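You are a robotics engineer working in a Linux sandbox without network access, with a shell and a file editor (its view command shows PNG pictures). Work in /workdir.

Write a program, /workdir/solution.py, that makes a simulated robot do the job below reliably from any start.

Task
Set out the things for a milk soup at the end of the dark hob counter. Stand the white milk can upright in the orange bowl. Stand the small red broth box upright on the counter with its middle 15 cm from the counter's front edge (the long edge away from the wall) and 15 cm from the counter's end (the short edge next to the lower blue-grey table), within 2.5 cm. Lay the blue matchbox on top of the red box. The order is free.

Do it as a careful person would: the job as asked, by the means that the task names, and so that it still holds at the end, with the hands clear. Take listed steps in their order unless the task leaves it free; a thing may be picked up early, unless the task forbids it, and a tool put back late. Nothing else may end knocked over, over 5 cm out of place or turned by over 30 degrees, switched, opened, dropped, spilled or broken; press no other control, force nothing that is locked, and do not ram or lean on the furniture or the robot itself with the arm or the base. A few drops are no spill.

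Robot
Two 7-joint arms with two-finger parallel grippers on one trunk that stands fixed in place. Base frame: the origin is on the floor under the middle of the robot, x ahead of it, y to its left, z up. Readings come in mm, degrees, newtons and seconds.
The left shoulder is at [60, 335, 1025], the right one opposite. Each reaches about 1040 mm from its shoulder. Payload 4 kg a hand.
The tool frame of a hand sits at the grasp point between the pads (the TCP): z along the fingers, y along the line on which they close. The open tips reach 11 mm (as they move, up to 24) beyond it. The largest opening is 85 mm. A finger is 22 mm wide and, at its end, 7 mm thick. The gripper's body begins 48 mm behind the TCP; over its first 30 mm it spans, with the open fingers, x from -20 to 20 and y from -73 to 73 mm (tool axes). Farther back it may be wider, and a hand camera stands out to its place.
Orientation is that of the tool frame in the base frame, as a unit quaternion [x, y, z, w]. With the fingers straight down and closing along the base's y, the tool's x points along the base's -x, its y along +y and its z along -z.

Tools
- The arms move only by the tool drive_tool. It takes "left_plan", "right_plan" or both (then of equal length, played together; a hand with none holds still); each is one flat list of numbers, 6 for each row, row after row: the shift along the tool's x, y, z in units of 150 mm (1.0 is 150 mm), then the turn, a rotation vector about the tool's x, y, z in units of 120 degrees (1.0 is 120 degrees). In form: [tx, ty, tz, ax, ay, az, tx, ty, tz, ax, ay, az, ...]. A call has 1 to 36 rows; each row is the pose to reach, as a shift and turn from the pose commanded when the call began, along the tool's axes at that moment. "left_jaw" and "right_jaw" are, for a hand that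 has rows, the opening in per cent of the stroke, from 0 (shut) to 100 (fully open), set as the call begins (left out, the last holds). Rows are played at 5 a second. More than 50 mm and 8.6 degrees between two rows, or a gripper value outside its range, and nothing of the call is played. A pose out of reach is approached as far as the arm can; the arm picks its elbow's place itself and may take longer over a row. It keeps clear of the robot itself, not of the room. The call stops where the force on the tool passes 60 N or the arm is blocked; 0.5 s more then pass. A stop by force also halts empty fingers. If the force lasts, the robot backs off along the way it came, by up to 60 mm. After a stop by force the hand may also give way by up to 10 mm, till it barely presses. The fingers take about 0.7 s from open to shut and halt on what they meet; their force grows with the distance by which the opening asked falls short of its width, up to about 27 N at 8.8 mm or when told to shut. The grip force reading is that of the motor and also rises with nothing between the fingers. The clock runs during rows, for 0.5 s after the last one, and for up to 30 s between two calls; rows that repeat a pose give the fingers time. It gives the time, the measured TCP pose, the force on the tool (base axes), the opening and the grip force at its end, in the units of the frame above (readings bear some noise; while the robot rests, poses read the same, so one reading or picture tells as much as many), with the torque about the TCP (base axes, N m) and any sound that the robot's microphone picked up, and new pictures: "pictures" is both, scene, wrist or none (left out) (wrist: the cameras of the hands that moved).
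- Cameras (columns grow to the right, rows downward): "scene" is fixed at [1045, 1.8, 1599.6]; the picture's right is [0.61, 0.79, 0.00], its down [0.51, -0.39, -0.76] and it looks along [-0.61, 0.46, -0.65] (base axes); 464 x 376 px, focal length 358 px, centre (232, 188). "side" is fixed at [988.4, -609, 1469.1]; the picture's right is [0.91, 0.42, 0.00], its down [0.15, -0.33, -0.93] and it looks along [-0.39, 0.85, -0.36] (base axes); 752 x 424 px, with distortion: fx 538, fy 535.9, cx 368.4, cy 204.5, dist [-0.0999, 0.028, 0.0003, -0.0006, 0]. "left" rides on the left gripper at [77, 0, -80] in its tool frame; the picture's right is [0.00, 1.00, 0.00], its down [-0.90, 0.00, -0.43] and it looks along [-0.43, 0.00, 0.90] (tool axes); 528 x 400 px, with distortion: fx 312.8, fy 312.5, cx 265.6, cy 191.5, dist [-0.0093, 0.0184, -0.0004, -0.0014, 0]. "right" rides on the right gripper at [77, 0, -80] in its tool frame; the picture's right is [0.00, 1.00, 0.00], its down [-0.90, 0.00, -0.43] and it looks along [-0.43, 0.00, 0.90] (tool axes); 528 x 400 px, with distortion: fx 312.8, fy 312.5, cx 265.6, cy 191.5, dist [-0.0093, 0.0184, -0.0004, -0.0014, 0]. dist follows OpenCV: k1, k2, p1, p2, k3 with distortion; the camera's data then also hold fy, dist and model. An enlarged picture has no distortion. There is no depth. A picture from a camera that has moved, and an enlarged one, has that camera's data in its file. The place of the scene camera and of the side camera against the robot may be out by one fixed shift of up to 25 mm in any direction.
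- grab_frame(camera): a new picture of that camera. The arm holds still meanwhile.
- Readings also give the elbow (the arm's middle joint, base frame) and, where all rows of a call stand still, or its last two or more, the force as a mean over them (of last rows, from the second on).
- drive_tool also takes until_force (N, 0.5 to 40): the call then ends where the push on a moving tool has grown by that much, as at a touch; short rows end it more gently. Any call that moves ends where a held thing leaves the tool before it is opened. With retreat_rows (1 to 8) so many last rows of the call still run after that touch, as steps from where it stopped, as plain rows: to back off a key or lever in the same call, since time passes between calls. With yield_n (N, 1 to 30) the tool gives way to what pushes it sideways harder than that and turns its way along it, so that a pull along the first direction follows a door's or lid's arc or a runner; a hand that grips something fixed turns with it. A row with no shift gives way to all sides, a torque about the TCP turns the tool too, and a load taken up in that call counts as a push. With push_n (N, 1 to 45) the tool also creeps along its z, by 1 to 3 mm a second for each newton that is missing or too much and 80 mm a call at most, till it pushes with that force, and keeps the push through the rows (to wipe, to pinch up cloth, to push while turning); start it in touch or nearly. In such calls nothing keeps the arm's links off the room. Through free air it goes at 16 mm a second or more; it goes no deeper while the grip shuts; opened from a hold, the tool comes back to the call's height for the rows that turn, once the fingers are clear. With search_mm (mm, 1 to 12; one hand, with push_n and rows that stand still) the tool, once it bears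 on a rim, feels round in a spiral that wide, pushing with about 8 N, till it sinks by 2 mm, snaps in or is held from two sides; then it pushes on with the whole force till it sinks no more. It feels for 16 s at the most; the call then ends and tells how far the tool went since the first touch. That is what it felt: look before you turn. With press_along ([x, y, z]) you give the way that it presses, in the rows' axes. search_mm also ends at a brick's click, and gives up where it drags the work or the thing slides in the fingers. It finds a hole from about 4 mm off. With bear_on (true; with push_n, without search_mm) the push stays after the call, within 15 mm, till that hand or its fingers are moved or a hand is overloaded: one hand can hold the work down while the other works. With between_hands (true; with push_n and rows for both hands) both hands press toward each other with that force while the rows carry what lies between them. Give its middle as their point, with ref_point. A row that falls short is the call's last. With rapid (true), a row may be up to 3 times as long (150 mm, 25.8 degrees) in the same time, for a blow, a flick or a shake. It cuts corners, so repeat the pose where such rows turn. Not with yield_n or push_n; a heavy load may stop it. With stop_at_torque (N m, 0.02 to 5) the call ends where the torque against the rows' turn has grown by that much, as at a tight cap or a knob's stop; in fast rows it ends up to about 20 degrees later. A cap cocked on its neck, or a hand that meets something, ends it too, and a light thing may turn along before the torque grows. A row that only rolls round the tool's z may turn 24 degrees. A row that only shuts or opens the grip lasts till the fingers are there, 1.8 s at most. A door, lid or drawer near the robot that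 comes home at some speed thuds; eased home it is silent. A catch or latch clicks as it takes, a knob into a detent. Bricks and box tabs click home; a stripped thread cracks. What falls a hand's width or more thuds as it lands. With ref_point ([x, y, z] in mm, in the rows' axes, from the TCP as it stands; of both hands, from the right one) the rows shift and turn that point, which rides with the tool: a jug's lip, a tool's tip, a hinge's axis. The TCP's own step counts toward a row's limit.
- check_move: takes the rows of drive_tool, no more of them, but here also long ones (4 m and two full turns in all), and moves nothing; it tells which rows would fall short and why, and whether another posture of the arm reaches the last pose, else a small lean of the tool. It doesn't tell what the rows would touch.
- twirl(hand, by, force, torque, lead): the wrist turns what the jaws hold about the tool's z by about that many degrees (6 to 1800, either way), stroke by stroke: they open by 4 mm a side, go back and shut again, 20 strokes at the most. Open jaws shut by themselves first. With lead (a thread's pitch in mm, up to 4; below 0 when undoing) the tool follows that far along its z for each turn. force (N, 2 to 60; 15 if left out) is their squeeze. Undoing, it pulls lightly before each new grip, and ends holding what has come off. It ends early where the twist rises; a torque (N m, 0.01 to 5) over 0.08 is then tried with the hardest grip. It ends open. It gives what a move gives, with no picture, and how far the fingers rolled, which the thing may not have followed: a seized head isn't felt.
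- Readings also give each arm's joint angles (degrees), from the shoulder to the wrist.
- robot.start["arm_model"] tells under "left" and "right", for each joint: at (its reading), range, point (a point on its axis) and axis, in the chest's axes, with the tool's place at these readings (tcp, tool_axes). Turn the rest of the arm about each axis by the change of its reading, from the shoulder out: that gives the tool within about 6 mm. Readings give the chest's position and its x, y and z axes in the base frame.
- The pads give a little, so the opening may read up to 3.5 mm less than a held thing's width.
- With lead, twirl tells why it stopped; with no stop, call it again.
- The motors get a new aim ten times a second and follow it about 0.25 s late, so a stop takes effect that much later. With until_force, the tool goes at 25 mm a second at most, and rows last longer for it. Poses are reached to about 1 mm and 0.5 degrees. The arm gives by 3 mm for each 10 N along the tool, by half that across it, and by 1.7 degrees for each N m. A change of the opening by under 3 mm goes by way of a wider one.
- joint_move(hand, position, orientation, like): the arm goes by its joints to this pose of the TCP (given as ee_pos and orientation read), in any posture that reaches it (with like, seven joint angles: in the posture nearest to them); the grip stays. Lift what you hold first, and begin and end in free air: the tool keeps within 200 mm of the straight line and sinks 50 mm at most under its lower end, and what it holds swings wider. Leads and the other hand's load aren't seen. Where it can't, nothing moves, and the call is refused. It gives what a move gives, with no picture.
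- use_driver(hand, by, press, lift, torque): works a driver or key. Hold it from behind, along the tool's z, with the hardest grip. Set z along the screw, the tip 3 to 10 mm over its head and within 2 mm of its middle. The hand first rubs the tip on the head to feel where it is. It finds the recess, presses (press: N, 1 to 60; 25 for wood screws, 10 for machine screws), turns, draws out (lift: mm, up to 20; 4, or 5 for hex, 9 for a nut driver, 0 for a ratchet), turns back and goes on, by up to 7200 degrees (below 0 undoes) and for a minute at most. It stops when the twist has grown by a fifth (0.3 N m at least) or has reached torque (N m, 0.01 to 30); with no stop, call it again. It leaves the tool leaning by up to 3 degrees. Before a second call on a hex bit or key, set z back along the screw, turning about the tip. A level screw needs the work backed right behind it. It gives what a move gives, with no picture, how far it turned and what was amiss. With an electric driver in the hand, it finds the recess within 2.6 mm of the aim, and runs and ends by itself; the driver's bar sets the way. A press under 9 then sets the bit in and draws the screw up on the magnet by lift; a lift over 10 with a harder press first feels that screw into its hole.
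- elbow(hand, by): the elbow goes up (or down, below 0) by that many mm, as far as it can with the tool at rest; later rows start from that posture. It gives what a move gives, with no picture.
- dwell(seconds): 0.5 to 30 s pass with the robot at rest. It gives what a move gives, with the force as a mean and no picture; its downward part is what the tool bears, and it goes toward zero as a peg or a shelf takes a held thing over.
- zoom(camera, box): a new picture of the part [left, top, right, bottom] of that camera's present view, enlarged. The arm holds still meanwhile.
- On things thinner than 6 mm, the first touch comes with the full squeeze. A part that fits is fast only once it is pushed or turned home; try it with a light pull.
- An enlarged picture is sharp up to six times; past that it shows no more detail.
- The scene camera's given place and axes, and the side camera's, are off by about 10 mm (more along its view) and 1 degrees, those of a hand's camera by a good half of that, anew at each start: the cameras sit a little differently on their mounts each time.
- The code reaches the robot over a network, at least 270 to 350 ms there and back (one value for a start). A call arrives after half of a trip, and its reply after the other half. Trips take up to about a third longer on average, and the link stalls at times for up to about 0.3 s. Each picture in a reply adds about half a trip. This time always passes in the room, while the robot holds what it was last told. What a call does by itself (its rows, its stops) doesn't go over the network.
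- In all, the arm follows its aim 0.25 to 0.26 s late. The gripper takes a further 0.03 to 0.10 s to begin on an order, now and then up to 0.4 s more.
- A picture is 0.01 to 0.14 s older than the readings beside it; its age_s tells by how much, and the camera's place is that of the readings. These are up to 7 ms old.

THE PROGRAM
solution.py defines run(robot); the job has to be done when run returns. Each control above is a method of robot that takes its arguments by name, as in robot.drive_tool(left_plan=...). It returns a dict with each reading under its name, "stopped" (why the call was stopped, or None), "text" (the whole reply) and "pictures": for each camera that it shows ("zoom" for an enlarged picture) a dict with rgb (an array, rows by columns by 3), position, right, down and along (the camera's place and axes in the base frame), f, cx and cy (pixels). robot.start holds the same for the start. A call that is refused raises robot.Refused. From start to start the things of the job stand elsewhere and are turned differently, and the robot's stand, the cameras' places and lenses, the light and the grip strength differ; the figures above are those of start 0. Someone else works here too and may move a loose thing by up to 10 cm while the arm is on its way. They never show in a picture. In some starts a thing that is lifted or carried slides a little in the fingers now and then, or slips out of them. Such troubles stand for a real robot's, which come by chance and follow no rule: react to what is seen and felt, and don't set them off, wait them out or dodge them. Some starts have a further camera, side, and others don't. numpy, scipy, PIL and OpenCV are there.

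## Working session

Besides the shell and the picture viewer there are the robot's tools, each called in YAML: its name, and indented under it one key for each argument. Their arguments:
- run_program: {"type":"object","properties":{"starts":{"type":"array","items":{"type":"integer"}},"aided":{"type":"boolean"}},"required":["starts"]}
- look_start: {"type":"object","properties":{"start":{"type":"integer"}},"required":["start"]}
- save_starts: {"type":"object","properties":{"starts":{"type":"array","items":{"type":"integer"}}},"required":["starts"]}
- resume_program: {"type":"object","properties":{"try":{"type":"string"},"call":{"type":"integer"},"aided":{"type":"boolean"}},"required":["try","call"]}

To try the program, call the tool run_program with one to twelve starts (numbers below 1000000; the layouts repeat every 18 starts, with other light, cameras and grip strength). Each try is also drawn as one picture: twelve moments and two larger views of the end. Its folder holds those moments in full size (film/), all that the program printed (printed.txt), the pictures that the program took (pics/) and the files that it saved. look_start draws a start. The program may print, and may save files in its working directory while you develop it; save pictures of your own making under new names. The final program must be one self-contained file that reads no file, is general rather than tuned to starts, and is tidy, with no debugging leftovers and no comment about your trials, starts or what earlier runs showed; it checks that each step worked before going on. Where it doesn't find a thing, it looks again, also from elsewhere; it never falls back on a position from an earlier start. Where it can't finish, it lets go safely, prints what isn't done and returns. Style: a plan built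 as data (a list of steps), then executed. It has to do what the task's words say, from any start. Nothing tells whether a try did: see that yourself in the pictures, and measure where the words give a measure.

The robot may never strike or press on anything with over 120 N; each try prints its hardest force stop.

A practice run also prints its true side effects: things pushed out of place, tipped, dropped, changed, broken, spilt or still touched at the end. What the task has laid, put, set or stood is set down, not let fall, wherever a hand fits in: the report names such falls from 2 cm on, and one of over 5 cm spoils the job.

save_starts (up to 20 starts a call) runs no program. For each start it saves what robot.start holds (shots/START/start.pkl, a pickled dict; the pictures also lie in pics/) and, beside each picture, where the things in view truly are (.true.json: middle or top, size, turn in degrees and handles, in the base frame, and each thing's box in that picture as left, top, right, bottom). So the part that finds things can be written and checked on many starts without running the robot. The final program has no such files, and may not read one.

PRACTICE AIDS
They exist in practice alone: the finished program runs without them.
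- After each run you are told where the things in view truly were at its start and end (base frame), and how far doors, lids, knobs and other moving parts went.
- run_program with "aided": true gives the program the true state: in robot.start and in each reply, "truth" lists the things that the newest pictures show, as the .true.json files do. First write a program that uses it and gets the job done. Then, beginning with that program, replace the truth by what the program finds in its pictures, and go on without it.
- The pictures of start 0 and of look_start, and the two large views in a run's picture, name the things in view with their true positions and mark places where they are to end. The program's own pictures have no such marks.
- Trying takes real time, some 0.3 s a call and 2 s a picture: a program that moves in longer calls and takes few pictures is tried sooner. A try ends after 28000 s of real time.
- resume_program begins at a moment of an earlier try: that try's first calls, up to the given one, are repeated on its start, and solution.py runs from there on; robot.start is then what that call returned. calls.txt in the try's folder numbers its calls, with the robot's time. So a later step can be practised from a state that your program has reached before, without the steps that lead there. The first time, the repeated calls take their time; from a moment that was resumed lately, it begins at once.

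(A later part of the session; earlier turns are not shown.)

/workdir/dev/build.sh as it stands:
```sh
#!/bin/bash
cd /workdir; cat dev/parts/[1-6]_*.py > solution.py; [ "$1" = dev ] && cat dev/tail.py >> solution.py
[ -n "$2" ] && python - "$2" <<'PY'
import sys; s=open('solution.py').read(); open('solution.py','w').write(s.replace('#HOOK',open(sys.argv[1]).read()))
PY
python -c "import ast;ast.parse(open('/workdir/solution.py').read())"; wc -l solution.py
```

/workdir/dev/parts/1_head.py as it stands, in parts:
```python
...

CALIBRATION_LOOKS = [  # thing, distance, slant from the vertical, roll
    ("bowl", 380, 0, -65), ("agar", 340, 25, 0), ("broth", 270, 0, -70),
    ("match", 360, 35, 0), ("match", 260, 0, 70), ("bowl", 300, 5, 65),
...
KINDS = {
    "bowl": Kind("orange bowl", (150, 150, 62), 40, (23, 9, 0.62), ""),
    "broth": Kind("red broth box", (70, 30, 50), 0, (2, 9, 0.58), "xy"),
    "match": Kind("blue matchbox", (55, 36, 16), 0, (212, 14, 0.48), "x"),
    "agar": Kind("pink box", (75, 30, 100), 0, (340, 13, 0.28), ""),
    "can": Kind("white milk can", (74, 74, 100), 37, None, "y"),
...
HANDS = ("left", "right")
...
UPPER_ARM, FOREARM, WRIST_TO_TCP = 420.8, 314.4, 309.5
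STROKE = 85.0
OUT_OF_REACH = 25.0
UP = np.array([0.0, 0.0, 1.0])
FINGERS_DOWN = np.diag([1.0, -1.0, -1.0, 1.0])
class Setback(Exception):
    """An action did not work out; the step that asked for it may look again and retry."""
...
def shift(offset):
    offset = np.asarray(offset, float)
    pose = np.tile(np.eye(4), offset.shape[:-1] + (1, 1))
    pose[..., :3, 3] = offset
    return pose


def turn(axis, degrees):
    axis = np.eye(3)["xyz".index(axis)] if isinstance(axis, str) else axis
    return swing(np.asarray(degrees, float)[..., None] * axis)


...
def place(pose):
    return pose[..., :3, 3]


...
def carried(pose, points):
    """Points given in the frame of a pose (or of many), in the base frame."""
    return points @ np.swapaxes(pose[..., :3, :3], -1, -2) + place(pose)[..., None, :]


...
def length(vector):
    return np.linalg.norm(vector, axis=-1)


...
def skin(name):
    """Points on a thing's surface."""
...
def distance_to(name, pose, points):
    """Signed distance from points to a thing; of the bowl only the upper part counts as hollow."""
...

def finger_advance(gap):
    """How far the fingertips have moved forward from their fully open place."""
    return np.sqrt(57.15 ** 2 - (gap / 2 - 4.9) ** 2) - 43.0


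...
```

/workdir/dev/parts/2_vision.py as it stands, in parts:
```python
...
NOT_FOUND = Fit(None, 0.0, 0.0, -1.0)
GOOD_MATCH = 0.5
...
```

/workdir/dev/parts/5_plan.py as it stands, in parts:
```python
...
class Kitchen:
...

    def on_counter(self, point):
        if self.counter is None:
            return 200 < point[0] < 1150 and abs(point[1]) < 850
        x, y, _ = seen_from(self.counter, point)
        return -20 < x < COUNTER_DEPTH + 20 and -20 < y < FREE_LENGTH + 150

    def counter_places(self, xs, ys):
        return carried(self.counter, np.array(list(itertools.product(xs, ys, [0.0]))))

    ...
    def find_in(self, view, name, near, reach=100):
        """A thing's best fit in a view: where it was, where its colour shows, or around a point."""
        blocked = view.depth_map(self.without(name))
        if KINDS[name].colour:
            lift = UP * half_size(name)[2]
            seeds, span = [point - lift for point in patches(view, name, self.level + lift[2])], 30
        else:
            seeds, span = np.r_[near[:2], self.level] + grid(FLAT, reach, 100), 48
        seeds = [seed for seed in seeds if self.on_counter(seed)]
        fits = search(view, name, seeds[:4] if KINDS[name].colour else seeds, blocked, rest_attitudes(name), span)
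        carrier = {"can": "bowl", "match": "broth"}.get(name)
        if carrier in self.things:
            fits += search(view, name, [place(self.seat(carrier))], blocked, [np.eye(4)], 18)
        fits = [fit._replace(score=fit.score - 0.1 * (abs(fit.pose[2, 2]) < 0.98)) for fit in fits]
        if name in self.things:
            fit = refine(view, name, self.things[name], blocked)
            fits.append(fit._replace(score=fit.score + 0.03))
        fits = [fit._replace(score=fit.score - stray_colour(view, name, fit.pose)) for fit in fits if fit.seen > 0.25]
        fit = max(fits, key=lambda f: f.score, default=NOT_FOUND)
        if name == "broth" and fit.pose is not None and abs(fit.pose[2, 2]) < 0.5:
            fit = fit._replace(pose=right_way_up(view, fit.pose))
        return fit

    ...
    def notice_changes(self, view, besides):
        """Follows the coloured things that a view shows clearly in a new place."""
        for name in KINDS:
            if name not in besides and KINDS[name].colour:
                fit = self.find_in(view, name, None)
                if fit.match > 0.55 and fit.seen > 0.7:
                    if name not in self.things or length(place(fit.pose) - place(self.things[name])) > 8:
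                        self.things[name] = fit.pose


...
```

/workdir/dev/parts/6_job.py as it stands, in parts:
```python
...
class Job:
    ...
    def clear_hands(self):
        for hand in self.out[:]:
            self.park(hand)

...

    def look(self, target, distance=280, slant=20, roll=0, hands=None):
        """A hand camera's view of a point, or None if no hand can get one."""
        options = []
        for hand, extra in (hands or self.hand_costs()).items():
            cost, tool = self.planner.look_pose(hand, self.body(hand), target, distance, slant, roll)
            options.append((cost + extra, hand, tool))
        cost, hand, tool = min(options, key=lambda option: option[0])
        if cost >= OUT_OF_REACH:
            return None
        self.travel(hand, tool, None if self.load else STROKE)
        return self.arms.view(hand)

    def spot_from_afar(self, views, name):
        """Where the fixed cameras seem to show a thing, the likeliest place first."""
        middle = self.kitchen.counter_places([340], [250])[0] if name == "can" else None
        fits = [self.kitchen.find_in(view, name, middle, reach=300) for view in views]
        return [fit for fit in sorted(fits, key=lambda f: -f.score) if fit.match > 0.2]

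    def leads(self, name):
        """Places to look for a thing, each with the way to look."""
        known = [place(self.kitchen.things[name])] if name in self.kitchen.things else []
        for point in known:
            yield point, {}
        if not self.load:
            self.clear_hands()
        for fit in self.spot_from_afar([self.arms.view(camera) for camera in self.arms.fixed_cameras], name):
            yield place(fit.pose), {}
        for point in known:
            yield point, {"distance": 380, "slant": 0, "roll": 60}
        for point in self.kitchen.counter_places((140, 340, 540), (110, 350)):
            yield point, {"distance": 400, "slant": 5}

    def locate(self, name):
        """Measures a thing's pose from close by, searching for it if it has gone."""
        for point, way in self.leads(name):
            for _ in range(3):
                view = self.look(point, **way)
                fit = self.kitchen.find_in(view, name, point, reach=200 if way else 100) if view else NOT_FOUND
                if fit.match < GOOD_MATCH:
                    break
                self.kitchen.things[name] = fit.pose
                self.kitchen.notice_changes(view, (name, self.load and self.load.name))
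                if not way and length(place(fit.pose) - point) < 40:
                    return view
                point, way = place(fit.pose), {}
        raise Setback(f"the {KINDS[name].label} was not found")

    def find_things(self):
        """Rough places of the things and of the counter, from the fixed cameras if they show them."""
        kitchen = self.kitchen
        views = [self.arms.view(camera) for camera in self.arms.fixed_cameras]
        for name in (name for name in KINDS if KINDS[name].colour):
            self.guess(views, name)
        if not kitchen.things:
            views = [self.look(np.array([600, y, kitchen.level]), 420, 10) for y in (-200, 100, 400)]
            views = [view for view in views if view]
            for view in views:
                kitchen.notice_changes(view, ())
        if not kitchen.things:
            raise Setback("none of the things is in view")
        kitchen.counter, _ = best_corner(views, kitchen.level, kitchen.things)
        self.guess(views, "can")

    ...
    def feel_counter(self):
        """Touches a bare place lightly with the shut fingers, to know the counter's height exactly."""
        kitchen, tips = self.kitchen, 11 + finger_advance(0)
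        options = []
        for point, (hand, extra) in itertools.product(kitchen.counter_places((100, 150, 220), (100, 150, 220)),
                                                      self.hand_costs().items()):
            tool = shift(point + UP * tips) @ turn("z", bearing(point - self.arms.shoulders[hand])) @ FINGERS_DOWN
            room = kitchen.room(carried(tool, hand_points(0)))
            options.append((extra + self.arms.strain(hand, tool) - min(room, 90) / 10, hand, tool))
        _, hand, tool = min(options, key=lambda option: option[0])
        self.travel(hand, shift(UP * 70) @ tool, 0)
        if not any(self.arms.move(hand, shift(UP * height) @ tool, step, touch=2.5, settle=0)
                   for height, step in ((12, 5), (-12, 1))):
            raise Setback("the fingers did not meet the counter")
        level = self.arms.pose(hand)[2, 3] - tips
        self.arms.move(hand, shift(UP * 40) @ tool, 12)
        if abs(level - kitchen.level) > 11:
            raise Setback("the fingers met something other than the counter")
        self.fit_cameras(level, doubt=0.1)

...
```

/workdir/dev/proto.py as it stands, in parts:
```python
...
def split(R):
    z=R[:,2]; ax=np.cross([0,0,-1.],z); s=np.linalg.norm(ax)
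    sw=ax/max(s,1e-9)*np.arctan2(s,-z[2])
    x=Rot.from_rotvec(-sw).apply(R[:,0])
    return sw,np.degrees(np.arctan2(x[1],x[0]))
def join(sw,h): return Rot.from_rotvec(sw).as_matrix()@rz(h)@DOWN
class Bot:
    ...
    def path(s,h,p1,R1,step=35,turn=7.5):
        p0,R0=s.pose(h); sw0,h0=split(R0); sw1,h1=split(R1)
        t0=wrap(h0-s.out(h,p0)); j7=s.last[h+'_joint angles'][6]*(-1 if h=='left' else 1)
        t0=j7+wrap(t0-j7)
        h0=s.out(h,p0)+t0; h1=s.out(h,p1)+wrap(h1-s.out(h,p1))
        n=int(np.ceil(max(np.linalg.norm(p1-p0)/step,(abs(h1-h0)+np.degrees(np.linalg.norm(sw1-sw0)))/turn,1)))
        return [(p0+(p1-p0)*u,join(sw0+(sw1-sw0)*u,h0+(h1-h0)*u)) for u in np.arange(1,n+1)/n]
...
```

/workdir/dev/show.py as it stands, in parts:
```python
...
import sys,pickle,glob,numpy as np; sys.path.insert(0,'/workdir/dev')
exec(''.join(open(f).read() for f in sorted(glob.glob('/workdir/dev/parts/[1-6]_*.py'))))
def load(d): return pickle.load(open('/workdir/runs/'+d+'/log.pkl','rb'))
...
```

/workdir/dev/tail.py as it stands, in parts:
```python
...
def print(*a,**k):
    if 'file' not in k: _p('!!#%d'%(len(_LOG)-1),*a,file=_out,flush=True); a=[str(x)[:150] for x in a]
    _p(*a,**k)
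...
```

```bash
cd /workdir && python - <<'E'
import re
def sub(f,a,b):
    s=open('dev/parts/'+f).read(); assert s.count(a)==1,(f,a,s.count(a)); open('dev/parts/'+f,'w').write(s.replace(a,b))
sub('1_head.py','STROKE = 85.0\n','STROKE = 85.0\nSHUT_TIPS = 24.0  # how far the shut fingertips reach beyond the tool point\n')
sub('1_head.py','''CALIBRATION_LOOKS = [  # thing, distance, slant from the vertical, roll
''','''# Ways to look with a hand camera: distance, slant from the vertical and roll.
CLOSE_LOOKS = [(280, 22, 0), (280, 42, 0), (280, 32, 35), (280, 5, -35)]
CALIBRATION_LOOKS = [
''')
sub('1_head.py','''def finger_advance(gap):''','''def mismatch(name, a, b):
    """How far a thing's surface in one pose strays from its surface in another."""
    return distance_to(name, a, carried(b, skin(name))).max()


def finger_advance(gap):''')
sub('5_plan.py','for fit in fits if fit.seen > 0.25]','for fit in fits if fit.seen > 0.15]')
sub('5_plan.py','''                if fit.match > 0.55 and fit.seen > 0.7:
                    if name not in self.things or length(place(fit.pose) - place(self.things[name])) > 8:
                        self.things[name] = fit.pose
''','''                if fit.score > 0.5 and fit.seen > 0.7 and self.is_news(name, fit.pose, 8):
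                    self.things[name] = fit.pose
''')
sub('5_plan.py','''    def on_counter(self, point):''','''    def is_news(self, name, pose, beyond):
        return name not in self.things or mismatch(name, self.things[name], pose) > beyond

    def on_counter(self, point):''')
sub('6_job.py','def look(self, target, distance=280, slant=20, roll=0, hands=None):','def look(self, target, distance, slant, roll, hands=None):')
s=open('dev/parts/6_job.py').read()
a=s.index('    def leads(self, name):'); b=s.index('    def find_things(self):')
s=s[:a]+'''    def leads(self, name):
        """Places to look for a thing, each with the wide looks to begin with."""
        known = [place(self.kitchen.things[name])] if name in self.kitchen.things else []
        for point in known:
            yield point, []
        if not self.load:
            self.clear_hands()
        for fit in self.spot_from_afar([self.arms.view(camera) for camera in self.arms.fixed_cameras], name):
            yield place(fit.pose), []
        for point in known:
            yield point, [(380, 0, 60)]
        for point in self.kitchen.counter_places((140, 340, 540), (110, 350)):
            yield point, [(400, 5, 0)]

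    def locate(self, name):
        """Measures a thing's pose from close by, searching for it if it has gone.

        A pose other than the known one counts only once a look from another angle confirms it.
        """
        kitchen, doubt = self.kitchen, 7 if self.arms.mounts else 30
        for point, wide_looks in self.leads(name):
            for way in wide_looks + CLOSE_LOOKS:
                view, wide = self.look(point, *way), way in wide_looks
                fit = kitchen.find_in(view, name, point, reach=200 if wide else 100) if view else NOT_FOUND
                if fit.match < GOOD_MATCH:
                    break
                confirmed = not wide and not kitchen.is_news(name, fit.pose, doubt)
                kitchen.things[name], point = fit.pose, place(fit.pose)
                kitchen.notice_changes(view, (name, self.load and self.load.name))
                if confirmed:
                    return view
        raise Setback(f"the {KINDS[name].label} was not found")

'''+s[b:]
s=s.replace("420, 10) for y","420, 10, 0) for y")
s=s.replace("kitchen, tips = self.kitchen, 11 + finger_advance(0)\n        options = []","kitchen, options = self.kitchen, []")
s=s.replace("shift(point + UP * tips)","shift(point + UP * SHUT_TIPS)").replace("[2, 3] - tips","[2, 3] - SHUT_TIPS")
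open('dev/parts/6_job.py','w').write(s)
E
cat > /tmp/b.py <<'E'
import sys; sys.path.insert(0,'/workdir/dev')
from show import *
for n in KINDS: print(n, mismatch(n,np.eye(4),np.eye(4)), mismatch(n,np.eye(4),shift((5,0,0))), mismatch(n,np.eye(4),turn('z',180)), mismatch(n,np.eye(4),turn('z',20)))
E
python /tmp/b.py; grep -n tips dev/parts/6_job.py; dev/build.sh dev
```

```text
bowl 1.4210854715202004e-14 5.0 2.842170943040401e-14 2.842170943040401e-14
broth 0.0 5.0 3.552713678800501e-15 11.066094328187027
match 0.0 5.0 3.552713678800501e-15 8.320021115602238
agar 0.0 5.0 5.329070518200751e-15 11.9211446865012
can 7.105427357601002e-15 5.0 1.4210854715202004e-14 7.105427357601002e-15
1367 solution.py
```

run_program:
  starts: [1,3,4,5,6,7,9]
  aided: true

```text
start 1: the program ran to its end; ended at 398 s after 143 calls; force stops 0; side effects: none; picture: runs/009_start1/film.png
truly, at the start (base frame, mm): evaporated milk can middle [723.0, -200.0, 950.0], turned 150.0 degrees; melamine bowl middle [855.0, -43.0, 931.0], turned 102.0 degrees; broth cube box middle [744.0, 89.0, 925.0], turned -180.0 degrees; hob counter end top top [620.0, -20.0, 900.0], turned -180.0 degrees; safety match box middle [626.0, 109.0, 908.0], turned -71.0 degrees; utensil caddy middle [430.0, -620.0, 790.0], turned -180.0 degrees; far hob right knob middle [570.0, 542.0, 917.0], turned to 0.0 degrees (shut 0.0, open 160.0)
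truly, at the end (base frame, mm): evaporated milk can middle [853.0, -43.0, 954.0], turned -158.0 degrees; melamine bowl middle [853.0, -43.0, 931.0], turned 102.0 degrees; broth cube box middle [481.0, -100.0, 925.0], turned 165.0 degrees; hob counter end top top [620.0, -20.0, 900.0], turned -180.0 degrees; safety match box middle [481.0, -99.0, 958.0], turned -15.0 degrees; far hob right knob middle [570.0, 542.0, 917.0], turned to 0.0 degrees (shut 0.0, open 160.0); far hob left knob middle [570.0, 638.0, 917.0], turned to 0.0 degrees (shut 0.0, open 160.0); utensil caddy middle [430.0, -620.0, 790.0], turned -180.0 degrees
truly, parts that move: far hob right knob turns from 0 (shut) to 160 (open) degrees: 0 at the start, 0 to 0 on the way, 0 at the end; far hob left knob turns from 0 (shut) to 160 (open) degrees: 0 at the start, 0 to 0 on the way, 0 at the end
Done: the can stands in the bowl, the broth box on its spot and the matchbox lies on top.

start 3: the program ran to its end; ended at 359 s after 128 calls; force stops 0; side effects: none; picture: runs/009_start3/film.png
truly, at the start (base frame, mm): evaporated milk can middle [928.0, -210.0, 950.0], turned -100.0 degrees; melamine bowl middle [705.0, -219.0, 931.0], turned 43.0 degrees; broth cube box middle [684.0, 31.0, 925.0], turned 180.0 degrees; hob counter end top top [620.0, -70.0, 900.0], turned 180.0 degrees; safety match box middle [516.0, 60.0, 908.0], turned 126.0 degrees
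truly, at the end (base frame, mm): evaporated milk can middle [704.0, -218.0, 954.0], turned -146.0 degrees; melamine bowl middle [705.0, -219.0, 931.0], turned 43.0 degrees; broth cube box middle [482.0, -149.0, 925.0], turned -120.0 degrees; hob counter end top top [620.0, -70.0, 900.0], turned 180.0 degrees; safety match box middle [483.0, -148.0, 958.0], turned 60.0 degrees; far hob left knob middle [570.0, 588.0, 917.0], turned to 0.0 degrees (shut 0.0, open 160.0); far hob right knob middle [570.0, 491.0, 917.0], turned to 0.0 degrees (shut 0.0, open 160.0); utensil caddy middle [430.0, -670.0, 790.0], turned 180.0 degrees
truly, parts that move: far hob right knob turns from 0 (shut) to 160 (open) degrees: 0 at the start, 0 to 0 on the way, 0 at the end; far hob left knob turns from 0 (shut) to 160 (open) degrees: 0 at the start, 0 to 0 on the way, 0 at the end
Done: the can stands in the bowl, the broth box on its spot and the matchbox lies on top.

start 4: the program ran to its end; ended at 200 s after 71 calls; force stops 0; side effects: none; picture: runs/009_start4/film.png
truly, at the start (base frame, mm): evaporated milk can middle [860.0, 89.0, 950.0], turned 43.0 degrees; melamine bowl middle [673.0, 23.0, 931.0], turned -44.0 degrees; broth cube box middle [541.0, 214.0, 925.0], turned 180.0 degrees; hob counter end top top [620.0, 30.0, 900.0], turned 180.0 degrees; safety match box middle [430.0, 235.0, 908.0], turned 180.0 degrees
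truly, at the end (base frame, mm): evaporated milk can middle [860.0, 89.0, 950.0], turned 43.0 degrees; melamine bowl middle [673.0, 23.0, 931.0], turned -44.0 degrees; broth cube box middle [541.0, 214.0, 925.0], turned 180.0 degrees; hob counter end top top [620.0, 30.0, 900.0], turned 180.0 degrees; safety match box middle [430.0, 235.0, 908.0], turned 180.0 degrees; far hob right knob middle [570.0, 591.0, 917.0], turned to 0.0 degrees (shut 0.0, open 160.0); far hob left knob middle [570.0, 688.0, 917.0], turned to 0.0 degrees (shut 0.0, open 160.0); utensil caddy middle [430.0, -570.0, 790.0], turned 180.0 degrees
truly, parts that move: far hob right knob turns from 0 (shut) to 160 (open) degrees: 0 at the start, 0 to 0 on the way, 0 at the end; far hob left knob turns from 0 (shut) to 160 (open) degrees: 0 at the start, 0 to 0 on the way, 0 at the end
Setback in feel_counter: the left hand fell short by 181 mm and 9 degrees
Setback in feel_counter: the left hand fell short by 174 mm and 10 degrees
Setback in feel_counter: the left hand fell short by 166 mm and 10 degrees
Setback in feel_counter: the left hand fell short by 155 mm and 11 degrees
Setback in feel_counter: the left hand fell short by 152 mm and 11 degrees
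Setback in feel_counter: the left hand fell short by 146 mm and 11 degrees
Setback in feel_counter: the left hand fell short by 141 mm and 11 degrees
Setback in feel_counter: the left hand fell short by 138 mm and 11 degrees
Not done: put can bowl
Not done: put broth spot
Not done: put match broth

start 5: the program ran to its end; ended at 358 s after 124 calls; force stops 0; side effects: none; picture: runs/009_start5/film.png
truly, at the start (base frame, mm): evaporated milk can middle [916.0, -47.0, 950.0], turned 112.0 degrees; melamine bowl middle [547.0, 46.0, 931.0], turned 102.0 degrees; broth cube box middle [678.0, 165.0, 925.0], turned -180.0 degrees; hob counter end top top [670.0, -20.0, 900.0], turned -180.0 degrees; safety match box middle [480.0, 165.0, 908.0], turned -180.0 degrees
truly, at the end (base frame, mm): evaporated milk can middle [547.0, 45.0, 954.0], turned 127.0 degrees; melamine bowl middle [547.0, 46.0, 931.0], turned 102.0 degrees; broth cube box middle [529.0, -96.0, 925.0], turned 135.0 degrees; hob counter end top top [670.0, -20.0, 900.0], turned -180.0 degrees; safety match box middle [528.0, -94.0, 958.0], turned 135.0 degrees; far hob right knob middle [620.0, 542.0, 917.0], turned to 0.0 degrees (shut 0.0, open 160.0); far hob left knob middle [620.0, 638.0, 917.0], turned to 0.0 degrees (shut 0.0, open 160.0); utensil caddy middle [480.0, -620.0, 790.0], turned -180.0 degrees
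truly, parts that move: far hob right knob turns from 0 (shut) to 160 (open) degrees: 0 at the start, 0 to 0 on the way, 0 at the end; far hob left knob turns from 0 (shut) to 160 (open) degrees: 0 at the start, 0 to 0 on the way, 0 at the end
Done: the can stands in the bowl, the broth box on its spot and the matchbox lies on top.

start 6: the program ran to its end; ended at 384 s after 138 calls; force stops 0; side effects: none; picture: runs/009_start6/film.png
truly, at the start (base frame, mm): evaporated milk can middle [911.0, -61.0, 950.0], turned 8.0 degrees; melamine bowl middle [757.0, -63.0, 931.0], turned 11.0 degrees; broth cube box middle [637.0, 128.0, 925.0], turned 180.0 degrees; hob counter end top top [670.0, -20.0, 900.0], turned 180.0 degrees; safety match box middle [520.0, 113.0, 908.0], turned -78.0 degrees
truly, at the end (base frame, mm): evaporated milk can middle [758.0, -62.0, 954.0], turned 21.0 degrees; melamine bowl middle [758.0, -63.0, 931.0], turned 11.0 degrees; broth cube box middle [532.0, -95.0, 925.0], turned -120.0 degrees; hob counter end top top [670.0, -20.0, 900.0], turned 180.0 degrees; safety match box middle [532.0, -95.0, 958.0], turned -120.0 degrees; far hob right knob middle [620.0, 541.0, 917.0], turned to 0.0 degrees (shut 0.0, open 160.0); far hob left knob middle [620.0, 638.0, 917.0], turned to 0.0 degrees (shut 0.0, open 160.0); utensil caddy middle [480.0, -620.0, 790.0], turned 180.0 degrees
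truly, parts that move: far hob right knob turns from 0 (shut) to 160 (open) degrees: 0 at the start, 0 to 0 on the way, 0 at the end; far hob left knob turns from 0 (shut) to 160 (open) degrees: 0 at the start, 0 to 0 on the way, 0 at the end
Setback in put broth spot: the red broth box has moved
Done: the can stands in the bowl, the broth box on its spot and the matchbox lies on top.

start 7: the program ran to its end; ended at 376 s after 132 calls; force stops 0; side effects: none; picture: runs/009_start7/film.png
truly, at the start (base frame, mm): evaporated milk can middle [895.0, -164.0, 950.0], turned -127.0 degrees; melamine bowl middle [684.0, -87.0, 931.0], turned 69.0 degrees; broth cube box middle [574.0, 52.0, 925.0], turned 180.0 degrees; hob counter end top top [670.0, -20.0, 900.0], turned 180.0 degrees; safety match box middle [489.0, 55.0, 908.0], turned 94.0 degrees
truly, at the end (base frame, mm): evaporated milk can middle [684.0, -87.0, 954.0], turned -96.0 degrees; melamine bowl middle [684.0, -87.0, 931.0], turned 69.0 degrees; broth cube box middle [533.0, -98.0, 925.0], turned -150.0 degrees; hob counter end top top [670.0, -20.0, 900.0], turned 180.0 degrees; safety match box middle [534.0, -98.0, 958.0], turned 29.0 degrees; far hob right knob middle [620.0, 541.0, 917.0], turned to 0.0 degrees (shut 0.0, open 160.0); far hob left knob middle [620.0, 638.0, 917.0], turned to 0.0 degrees (shut 0.0, open 160.0); utensil caddy middle [480.0, -620.0, 790.0], turned 180.0 degrees
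truly, parts that move: far hob right knob turns from 0 (shut) to 160 (open) degrees: 0 at the start, 0 to 0 on the way, 0 at the end; far hob left knob turns from 0 (shut) to 160 (open) degrees: 0 at the start, 0 to 0 on the way, 0 at the end
Setback in put broth spot: the red broth box has moved
Done: the can stands in the bowl, the broth box on its spot and the matchbox lies on top.

start 9: the program ran to its end; ended at 346 s after 125 calls; force stops 0; side effects: none; picture: runs/009_start9/film.png
truly, at the start (base frame, mm): evaporated milk can middle [887.0, 18.0, 950.0], turned -28.0 degrees; melamine bowl middle [725.0, -148.0, 931.0], turned -15.0 degrees; broth cube box middle [572.0, 149.0, 925.0], turned 180.0 degrees; hob counter end top top [670.0, -20.0, 900.0], turned 180.0 degrees; safety match box middle [455.0, 145.0, 908.0], turned 64.0 degrees; far hob right knob middle [620.0, 541.0, 917.0], turned to 0.0 degrees (shut 0.0, open 160.0)
truly, at the end (base frame, mm): evaporated milk can middle [723.0, -148.0, 954.0], turned -87.0 degrees; melamine bowl middle [724.0, -148.0, 931.0], turned -15.0 degrees; broth cube box middle [530.0, -99.0, 925.0], turned 135.0 degrees; hob counter end top top [670.0, -20.0, 900.0], turned 180.0 degrees; safety match box middle [529.0, -98.0, 958.0], turned 135.0 degrees; far hob right knob middle [620.0, 541.0, 917.0], turned to 0.0 degrees (shut 0.0, open 160.0); far hob left knob middle [620.0, 638.0, 917.0], turned to 0.0 degrees (shut 0.0, open 160.0); utensil caddy middle [480.0, -620.0, 790.0], turned 180.0 degrees
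truly, parts that move: far hob right knob turns from 0 (shut) to 160 (open) degrees: 0 at the start, 0 to 0 on the way, 0 at the end; far hob left knob turns from 0 (shut) to 160 (open) degrees: 0 at the start, 0 to 0 on the way, 0 at the end
Done: the can stands in the bowl, the broth box on its spot and the matchbox lies on top.
```

```bash
cd /workdir && sed 's/array//g; s/cpu[0-9].*//' runs/009_start4/out.txt | cut -c1-250; cat > /tmp/c.py <<'E'
import sys; sys.path.insert(0,'/workdir/dev')
from show import *
np.set_printoptions(precision=0,suppress=True,linewidth=200)
L=load(sys.argv[1])
for i in range(int(sys.argv[2]),int(sys.argv[3])):
    r=L[i]
    if 'left_ee_pos' in r and r['call'][0]!='grab_frame':
        print(i,'t%.0f'%r['t'],r['stack'][-4:-1],r['stopped'])
        for h in HANDS: print('    ',h,np.array(r[h+'_ee_pos']),'q',np.array(r[h+'_joint angles']),'elbow',np.array(r[h+'_elbow']))
        extra=[l for l in r['text'].split('\n') if not any(l.startswith(k) for k in ('left_','right_','t:','chest','truth'))]
        print('    ',' | '.join(extra)[:400])
E
python /tmp/c.py 009_start4 36 60
```

```text
   corner [ 325.4 -254.5  900. ] support 0.53 0.26
#6 t17 find_things ([('bowl', 'err [ -4.6 -32.2   0. ] up1.0/0'), ('broth', 'err [ -9.9 -32.3   0. ] up1.0/0'), ('match', 'err [-13.5 -36.6   0. ] up1.0/0'), ('agar', '[793.1 209.8 950. ] up1.0'), ('can', 'err [ 1.2 22.3  0. ] up1.0/0')], 'corner err
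#8 t32 locate ('can', 'left', 'err [-1.8  2.1  0. ] up1.0/0') 
#12 t42 locate ('bowl', 'left', 'err [0.2 4.  0. ] up1.0/0') 
#17 t60 locate ('broth', 'right', 'err [-3.  4.  0.] up1.0/0') 
#19 t64 locate ('match', 'right', 'err [-1.9  4.2  0. ] up1.0/0') 
#44 t142 calibrate (['left', 'right'], 16, '902.5') 
   corner [ 332.5 -199.5  902.5] support 0.93 0.80
   corner [ 332.5 -202.5  902.5] support 0.85 0.63
#50 t166 find_corner (3, 'corner err [ 2.5 -2.5  2.5] 0.0') 
!!#53 Setback in feel_counter: the left hand fell short by 181 mm and 9 degrees
#53 t173 recover  
!!#56 Setback in feel_counter: the left hand fell short by 174 mm and 10 degrees
#56 t177 recover  
!!#59 Setback in feel_counter: the left hand fell short by 166 mm and 10 degrees
#59 t181 recover  
!!#62 Setback in feel_counter: the left hand fell short by 155 mm and 11 degrees
#62 t185 recover  
!!#64 Setback in feel_counter: the left hand fell short by 152 mm and 11 degrees
#64 t187 recover  
!!#66 Setback in feel_counter: the left hand fell short by 146 mm and 11 degrees
#66 t190 recover  
!!#68 Setback in feel_counter: the left hand fell short by 141 mm and 11 degrees
#68 t193 recover  
!!#70 Setback in feel_counter: the left hand fell short by 138 mm and 11 degrees
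#70 t195 recover  
!!#71 Not done: put can bowl
!!#71 Not done: put broth spot
!!#71 Not done: put match broth
peak MB 213 cpu 41
37 t124 ['calibrate', 'look', 'travel'] None
     left [ 508.  171. 1097.] q [ 31.  21.   5.  73.  12.  85. -84.] elbow [ 191.  258. 1417.]
     right [ 371. -549. 1179.] q [ 23.  10.  73.  78. -11.  94.  13.] elbow [ 135. -307. 1441.]
     left joints allow a turn about the tool's z of: [290.0, -100.0]
39 t130 ['calibrate', 'look', 'travel'] None
     left [ 253.  284. 1161.] q [ 42. -46.   2. 120.  18.  70. -27.] elbow [-160.  535. 1320.]
     right [ 371. -549. 1179.] q [ 23.  10.  73.  78. -11.  94.  13.] elbow [ 135. -307. 1441.]
     left joints allow a turn about the tool's z of: [270.0, -240.0]
41 t137 ['calibrate', 'look', 'travel'] None
     left [ 422.  295. 1072.] q [112. -37.  79.  97.  26.  82.  50.] elbow [ 166.  555. 1365.]
     right [ 371. -549. 1179.] q [ 23.  10.  73.  78. -11.  94.  13.] elbow [ 135. -307. 1441.]
     left joints allow a turn about the tool's z of: [160.0, -260.0]
43 t142 ['calibrate', 'look', 'travel'] None
     left [ 625.  105. 1119.] q [159. -45.  99.  63.  40.  80.  50.] elbow [ 338.  422. 1322.]
     right [ 371. -549. 1179.] q [ 23.  10.  73.  78. -11.  94.  13.] elbow [ 135. -307. 1441.]
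     left joints allow a turn about the tool's z of: [140.0, -250.0]
45 t160 ['<genexpr>', 'look', 'travel'] None
     left [ 446.  -18. 1176.] q [172. -20. 109.  76.  26.  74. -17.] elbow [ 203.  338. 1420.]
     right [ 371. -549. 1179.] q [ 23.  10.  73.  78. -11.  94.  13.] elbow [ 135. -307. 1441.]
     left joints allow a turn about the tool's z of: [210.0, -160.0]
47 t163 ['<genexpr>', 'look', 'travel'] None
     left [ 426.  -40. 1180.] q [175. -30.  93.  72.  41.  85. -27.] elbow [ 268.  332. 1391.]
     right [ 371. -549. 1179.] q [ 23.  10.  73.  78. -11.  94.  13.] elbow [ 135. -307. 1441.]
     left hand out of reach, approached as far as the arm can: row 3 (row 3: joint 1 at its end (1 is at the shoulder); short by 28.0 mm and 4.0 degrees) | left joints allow a turn about the tool's z of: [200.0, -150.0]
49 t166 ['<genexpr>', 'look', 'travel'] None
     left [ 389.   30. 1189.] q [166. -26.  88.  74.  34.  94. -26.] elbow [ 239.  363. 1403.]
     right [ 371. -549. 1179.] q [ 23.  10.  73.  78. -11.  94.  13.] elbow [ 136. -310. 1440.]
     left joints allow a turn about the tool's z of: [220.0, -160.0]
51 t170 ['g', 'feel_counter', 'travel'] None
     left [ 404.    3. 1124.] q [176. -34.  95.  76.  39.  91. -30.] elbow [ 290.  336. 1374.]
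     right [ 371. -550. 1179.] q [ 23.  10.  73.  78. -11.  94.  13.] elbow [ 136. -310. 1440.]
     left hand out of reach, approached as far as the arm can: row 4 (row 4: joint 1 at its end (1 is at the shoulder); short by 18.0 mm and 1.0 degrees) | left joints allow a turn about the tool's z of: [210.0, -150.0]
52 t172 ['feel_counter', '<genexpr>', 'move'] None
     left [ 406.    2. 1115.] q [176. -38.  89.  78.  44.  93. -34.] elbow [ 313.  340. 1362.]
     right [ 371. -549. 1179.] q [ 23.  10.  73.  78. -11.  94.  13.] elbow [ 135. -311. 1438.]
     left hand out of reach, approached as far as the arm can: row 4 (row 4: joint 1 at its end (1 is at the shoulder); short by 5.0 mm and 1.0 degrees) | left joints allow a turn about the tool's z of: [210.0, -140.0]
53 t173 ['feel_counter', '<genexpr>', 'move'] None
     left [ 408.    1. 1109.] q [176. -38.  91.  78.  43.  92. -34.] elbow [ 315.  338. 1365.]
     right [ 371. -549. 1179.] q [ 23.  10.  73.  78. -11.  94.  13.] elbow [ 135. -311. 1438.]
     left hand out of reach, approached as far as the arm can: row 2 (row 2: joint 1 at its end (1 is at the shoulder); short by 5.0 mm and 1.0 degrees) | left joints allow a turn about the tool's z of: [210.0, -140.0]
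54 t174 ['g', 'feel_counter', 'travel'] None
     left [ 408.    1. 1110.] q [176. -38.  91.  78.  43.  92. -34.] elbow [ 315.  338. 1365.]
     right [ 371. -549. 1179.] q [ 23.  10.  73.  78. -11.  94.  13.] elbow [ 135. -311. 1438.]
     left hand out of reach, approached as far as the arm can: row 1 (row 1: joint 1 at its end (1 is at the shoulder); short by 9.0 mm and 1.0 degrees) | left joints allow a turn about the tool's z of: [210.0, -140.0]
55 t176 ['feel_counter', '<genexpr>', 'move'] None
     left [ 410.   -1. 1106.] q [175. -37.  93.  78.  42.  90. -32.] elbow [ 308.  338. 1366.]
     right [ 371. -549. 1179.] q [ 23.  10.  73.  78. -11.  94.  13.] elbow [ 135. -310. 1438.]
     left hand out of reach, approached as far as the arm can: row 3 (row 3: joint 1 at its end (1 is at the shoulder); short by 7.0 mm and 1.0 degrees) | left joints allow a turn about the tool's z of: [210.0, -140.0]
56 t177 ['feel_counter', '<genexpr>', 'move'] None
     left [ 412.   -1. 1104.] q [176. -35.  96.  78.  40.  88. -31.] elbow [ 299.  336. 1369.]
     right [ 371. -549. 1179.] q [ 23.  10.  73.  78. -11.  94.  13.] elbow [ 136. -310. 1438.]
     left hand out of reach, approached as far as the arm can: row 1 (row 1: joint 1 at its end (1 is at the shoulder); short by 3.0 mm and 0.0 degrees) | left joints allow a turn about the tool's z of: [210.0, -140.0]
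57 t178 ['g', 'feel_counter', 'travel'] None
     left [ 413.   -1. 1103.] q [176. -37.  93.  78.  42.  90. -33.] elbow [ 307.  338. 1364.]
     right [ 371. -549. 1179.] q [ 23.  10.  73.  78. -11.  94.  13.] elbow [ 136. -310. 1438.]
     left hand out of reach, approached as far as the arm can: row 1 (row 1: joint 1 at its end (1 is at the shoulder); short by 10.0 mm and 1.0 degrees) | left joints allow a turn about the tool's z of: [210.0, -140.0]
58 t180 ['feel_counter', '<genexpr>', 'move'] None
     left [ 415.   -3. 1099.] q [175. -38.  92.  79.  43.  89. -34.] elbow [ 315.  340. 1360.]
     right [ 371. -549. 1179.] q [ 23.  10.  73.  78. -11.  94.  13.] elbow [ 136. -310. 1438.]
     left hand out of reach, approached as far as the arm can: row 3 (row 3: joint 1 at its end (1 is at the shoulder); short by 7.0 mm and 1.0 degrees) | left joints allow a turn about the tool's z of: [210.0, -140.0]
59 t181 ['feel_counter', '<genexpr>', 'move'] None
     left [ 417.   -4. 1096.] q [176. -42.  87.  79.  48.  92. -37.] elbow [ 337.  340. 1342.]
     right [ 371. -549. 1179.] q [ 23.  10.  73.  78. -11.  94.  13.] elbow [ 136. -310. 1438.]
     left hand out of reach, approached as far as the arm can: row 2 (row 2: joint 1 at its end (1 is at the shoulder); short by 5.0 mm and 1.0 degrees) | left joints allow a turn about the tool's z of: [210.0, -140.0]
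```

View /workdir/runs/009_start4/film.png

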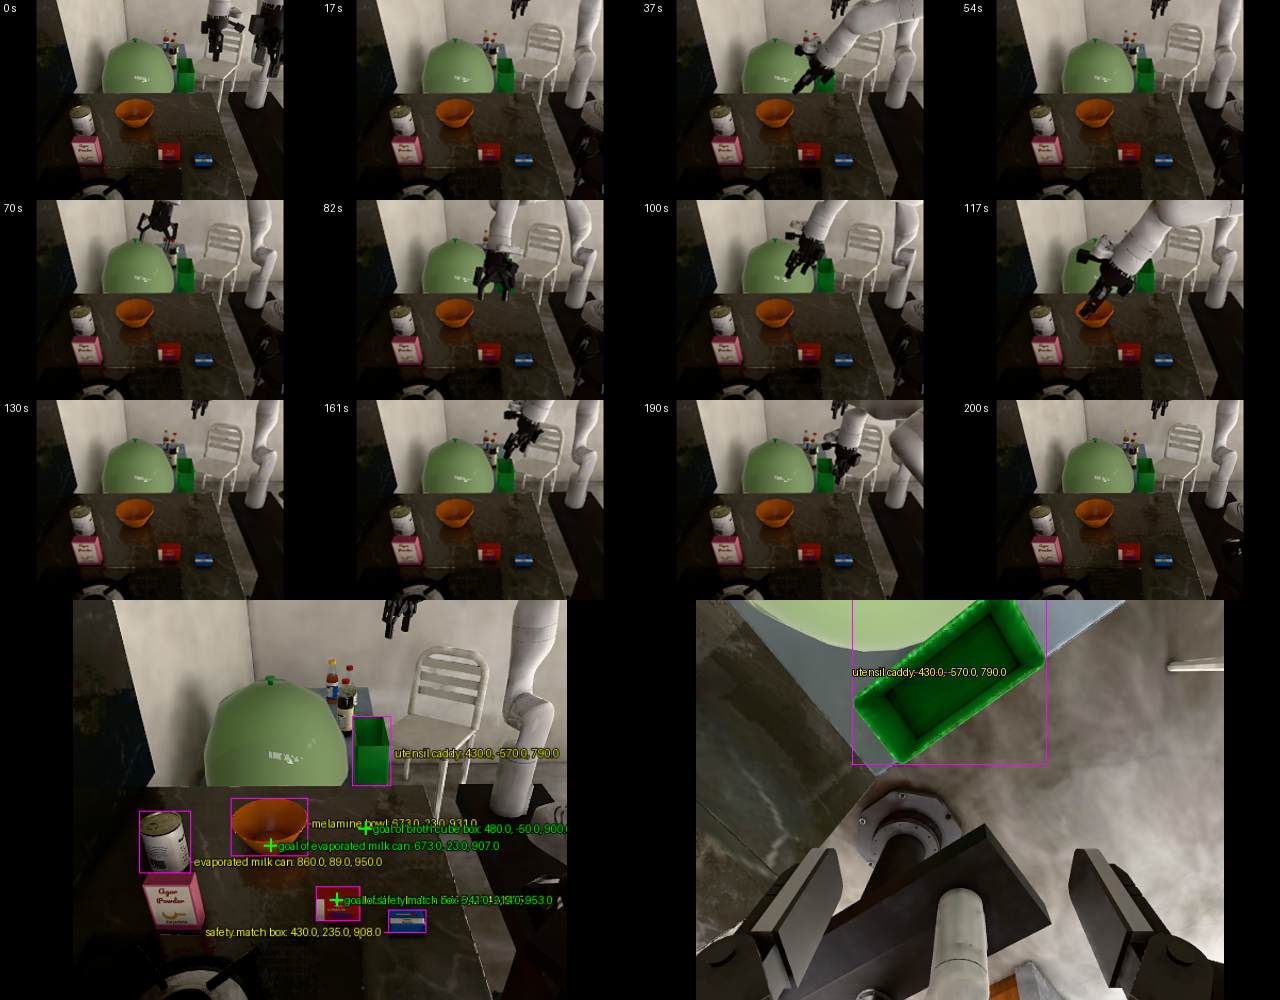

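```bash
cd /workdir && cat > /tmp/d.py <<'E'
import sys; sys.path.insert(0,'/workdir/dev')
from show import *
import os
np.set_printoptions(precision=0,suppress=True,linewidth=220)
first=True
for d in sorted(glob.glob('runs/'+sys.argv[1]+'_*')):
    if not os.path.exists(d+'/log.pkl'): continue
    L=load(d[5:])
    if first: print(L[0]['arm_model']); first=False
    for h in HANDS:
        Q=np.array([r[h+'_joint angles'] for r in L if h+'_ee_pos' in r])
        print(d[5:],h,'start',Q[0],'min',Q.min(0),'max',Q.max(0))
    for i,r in enumerate(L):
        if 'out of reach' in r.get('text',''): print('    ',i,r['stack'][-4:-1],[l for l in r['text'].split('\n') if 'out of reach' in l][0][50:200])
E
python /tmp/d.py '00[689]' | cut -c1-2500 | grep -v "start4.*joint 1" | head -120
```

```text
{'left': {'at': [-18.55, 14.15, -51.68, 77.0, 11.06, 93.96, 148.5], 'range': [[-175.0, 175.0], [-126.0, 126.0], [-175.0, 175.0], [2.0, 145.0], [-175.0, 175.0], [-117.0, 117.0], [-175.0, 175.0]], 'point': [[60.0, 330.0, -128.4], [58.3, 335.1, 0.0], [105.0, 357.5, 204.0], [150.4, 368.6, 409.2], [324.4, 254.7, 425.1], [414.4, 199.4, 432.6], [414.5, 199.0, 265.1]], 'axis': [[0.0, 0.0, -1.0], [-0.3181, 0.9481, 0.0], [0.2317, 0.0777, 0.9697], [0.5241, 0.8298, -0.1918], [0.8507, -0.521, 0.0705], [0.5223, 0.8528, -0.0003], [0.001, -0.001, -1.0]], 'slides': [False, False, False, False, False, False, False], 'tcp': [414.6, 198.9, 123.1], 'tool_axes': [[-1.0, -0.0003, -0.001], [-0.0003, 1.0, -0.001], [0.001, -0.001, -1.0]]}, 'right': {'at': [-43.92, 4.69, 0.74, 82.95, -0.06, 92.35, -135.34], 'range': [[-175.0, 175.0], [-126.0, 126.0], [-175.0, 175.0], [2.0, 145.0], [-175.0, 175.0], [-117.0, 117.0], [-175.0, 175.0]], 'point': [[60.0, -330.0, -128.4], [56.3, -333.9, 0.0], [64.2, -350.4, 209.7], [81.1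, -357.8, 419.3], [233.7, -499.6, 427.9], [309.1, -573.9, 432.3], [309.3, -573.8, 264.8]], 'axis': [[0.0, 0.0, 1.0], [0.6937, 0.7203, 0.0], [-0.0589, 0.0567, -0.9967], [0.7029, 0.7113, -0.001], [-0.7107, 0.7022, -0.0411], [0.7028, 0.7114, 0.0001], [-0.0001, 0.0, 1.0]], 'slides': [False, False, False, False, False, False, False], 'tcp': [309.3, -573.8, 122.8], 'tool_axes': [[-1.0, 0.0, -0.0001], [0.0, 1.0, 0.0], [0.0001, 0.0, -1.0]]}}
006_start1 left start [-18.  14. -52.  77.  11.  94. 148.] min [-43.  -8. -52.  43.  -7.  23. -94.] max [ 44.  59.  40. 112.  27.  94. 148.]
006_start1 right start [ -44.    5.    1.   83.   -0.   92. -135.] min [ -50.  -18.  -82.   49.  -14.   26. -135.] max [ 33.  48.   1. 105.  42.  94.  57.]
008_start0 left start [   1.    7.   33.   81.   -4.   93. -149.] min [ -22.  -31.    8.   49.  -76.   37. -149.] max [ 82.  59. 101. 120.  25. 104. 111.]
008_start0 right start [ 50.  31.  -0.  32.   0. 118. 129.] min [  5.  -1. -42.  32. -32.  16. -26.] max [ 57.  46.  52.  86.   2. 118. 129.]
008_start13 left start [ 31.   7.  -6.  80.   1.  93. 144.] min [ -29.  -20.  -36.   56.  -21.   37. -125.] max [ 73.  51.  53. 119.  64.  98. 144.]
008_start13 right start [ -0.  14. -32.  74.   7.  94. 150.] min [-48. -17. -74.  50. -20.  24. -94.] max [ 39.  53.  38. 118.  41.  95. 150.]
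008_start2 left start [-30.  16. -66.  78.  15.  95. 146.] min [-57. -23. -66.  50. -22.  38. -73.] max [ 48.  41.  21. 121.  35.  95. 146.]
008_start2 right start [ 36.   9.  -1.  78.   0.  93. 143.] min [ -5. -12.  -4.  45. -59.  25. -71.] max [ 80.  58.  75. 118.   8.  94. 143.]
008_start8 left start [ 22.   3.  -9.  72.   0. 105. 149.] min [-15. -20. -20.  52. -38.  39. -85.] max [ 84.  49.  76. 119.  27. 105. 149.]
008_start8 right start [ 29.   3.  -1.  71.   0. 106. 150.] min [-20. -10. -15.  47. -20.  30. -87.] max [ 56.  49.  58. 119.  24. 106. 150.]
009_start1 left start [-18.  14. -52.  77.  11.  94. 148.] min [-46.  -8. -52.  49. -10.  27. -96.] max [ 60.  44.  26. 112.  72.  94. 148.]
009_start1 right start [ -44.    5.    1.   83.   -0.   92. -135.] min [ -44.   -8.  -62.   49.  -26.   26. -135.] max [ 57.  54.  48. 118.  63.  93.  73.]
009_start3 left start [ 20.   7. -18.  80.   2.  93. 142.] min [-18. -19. -31.  55. -16.  32. -90.] max [ 57.  39.  33. 118.  32.  94. 142.]
009_start3 right start [ 30.   3.  -1.  73.   0. 105. 150.] min [-16. -21. -33.  47. -44.   4. -78.] max [ 70.  59.  66. 121.  24. 105. 150.]
009_start4 left start [ 50.  -6.  22.  77.   2. 109. 153.] min [ -6. -46. -22.  63. -53.  34. -84.] max [176.  32. 109. 120.  50. 109. 153.]
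009_start4 right start [ 38.  12.  -2.  74.   0.  94. 140.] min [ -4.  -3.  -2.  55. -59.  32. -71.] max [ 86.  39.  73. 113.   2.  94. 140.]
     47 ['<genexpr>', 'look', 'travel'] rm can: row 3 (row 3: joint 1 at its end (1 is at the shoulder); short by 28.0 mm and 4.0 degrees)
     51 ['g', 'feel_counter', 'travel'] rm can: row 4 (row 4: joint 1 at its end (1 is at the shoulder); short by 18.0 mm and 1.0 degrees)
     52 ['feel_counter', '<genexpr>', 'move'] rm can: row 4 (row 4: joint 1 at its end (1 is at the shoulder); short by 5.0 mm and 1.0 degrees)
     53 ['feel_counter', '<genexpr>', 'move'] rm can: row 2 (row 2: joint 1 at its end (1 is at the shoulder); short by 5.0 mm and 1.0 degrees)
     54 ['g', 'feel_counter', 'travel'] rm can: row 1 (row 1: joint 1 at its end (1 is at the shoulder); short by 9.0 mm and 1.0 degrees)
     55 ['feel_counter', '<genexpr>', 'move'] rm can: row 3 (row 3: joint 1 at its end (1 is at the shoulder); short by 7.0 mm and 1.0 degrees)
     56 ['feel_counter', '<genexpr>', 'move'] rm can: row 1 (row 1: joint 1 at its end (1 is at the shoulder); short by 3.0 mm and 0.0 degrees)
     57 ['g', 'feel_counter', 'travel'] rm can: row 1 (row 1: joint 1 at its end (1 is at the shoulder); short by 10.0 mm and 1.0 degrees)
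     58 ['feel_counter', '<genexpr>', 'move'] rm can: row 3 (row 3: joint 1 at its end (1 is at the shoulder); short by 7.0 mm and 1.0 degrees)
     59 ['feel_counter', '<genexpr>', 'move'] rm can: row 2 (row 2: joint 1 at its end (1 is at the shoulder); short by 5.0 mm and 1.0 degrees)
     60 ['g', 'feel_counter', 'travel'] rm can: row 1 (row 1: joint 1 at its end (1 is at the shoulder); short by 6.0 mm and 1.0 degrees)
     61 ['feel_counter', '<genexpr>', 'move'] rm can: row 2 (row 2: joint 1 at its end (1 is at the shoulder); short by 4.0 mm and 1.0 degrees)
     62 ['feel_counter', '<genexpr>', 'move'] rm can: row 2 (row 2: joint 1 at its end (1 is at the shoulder); short by 6.0 mm and 1.0 degrees)
     63 ['g', 'feel_counter', 'travel'] rm can: row 1 (row 1: joint 1 at its end (1 is at the shoulder); short by 8.0 mm and 1.0 degrees)
     64 ['feel_counter', '<genexpr>', 'move'] rm can: row 2 (row 2: joint 1 at its end (1 is at the shoulder); short by 5.0 mm and 1.0 degrees)
     65 ['g', 'feel_counter', 'travel'] rm can: row 1 (row 1: joint 1 at its end (1 is at the shoulder); short by 9.0 mm and 1.0 degrees)
     66 ['feel_counter', '<genexpr>', 'move'] rm can: row 3 (row 3: joint 1 at its end (1 is at the shoulder); short by 7.0 mm and 1.0 degrees)
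     67 ['g', 'feel_counter', 'travel'] rm can: row 1 (row 1: joint 1 at its end (1 is at the shoulder); short by 9.0 mm and 1.0 degrees)
     68 ['feel_counter', '<genexpr>', 'move'] rm can: row 3 (row 3: joint 1 at its end (1 is at the shoulder); short by 6.0 mm and 1.0 degrees)
     69 ['g', 'feel_counter', 'travel'] rm can: row 1 (row 1: joint 1 at its end (1 is at the shoulder); short by 8.0 mm and 1.0 degrees)
     70 ['feel_counter', '<genexpr>', 'move'] rm can: row 2 (row 2: joint 1 at its end (1 is at the shoulder); short by 5.0 mm and 1.0 degrees)
009_start5 left start [ 29.   4.  -3.  75.   0. 102. 148.] min [-10. -23. -13.  56. -24.  33. -83.] max [ 64.  44.  80. 120.  19. 102. 148.]
009_start5 right start [ 36.   9.  -1.  78.   0.  93. 143.] min [ -6. -17.  -1.  48. -40. -13. -89.] max [109.  62.  94. 122.  59.  96. 143.]
009_start6 left start [ -3.  11. -30.  77.   6.  93. 153.] min [-29. -24. -39.  54. -58.  33. -96.] max [ 29.  35.  21. 121.  36.  93. 153.]
009_start6 right start [ 36.  10.  -2.  70.   0. 100. 142.] min [-133.  -49. -150.   41.  -57.   13.  -81.] max [ 64.  58.  39. 120.  19. 100. 142.]
009_start7 left start [ 32.   8.  -3.  66.   0. 106. 145.] min [ -8. -21.  -3.  52. -44.  42. -58.] max [ 84.  49.  75. 120.   7. 106. 145.]
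009_start7 right start [ -0.  16. -35.  72.   9.  95. 147.] min [-30. -12. -42.  41. -18.  16. -90.] max [ 53.  52.  38. 120.  37.  95. 147.]
009_start9 left start [-45.  27. -96.  82.  27. 100. 133.] min [-142.  -39. -162.   45.  -35.   30.  -83.] max [ 19.  76. -50. 119. 115. 106. 133.]
009_start9 right start [ 26.   7. -10.  66.   1. 107. 145.] min [-13.  -3. -10.  54. -51.  30. -91.] max [114.  36.  65. 121.  60. 107. 145.]
```

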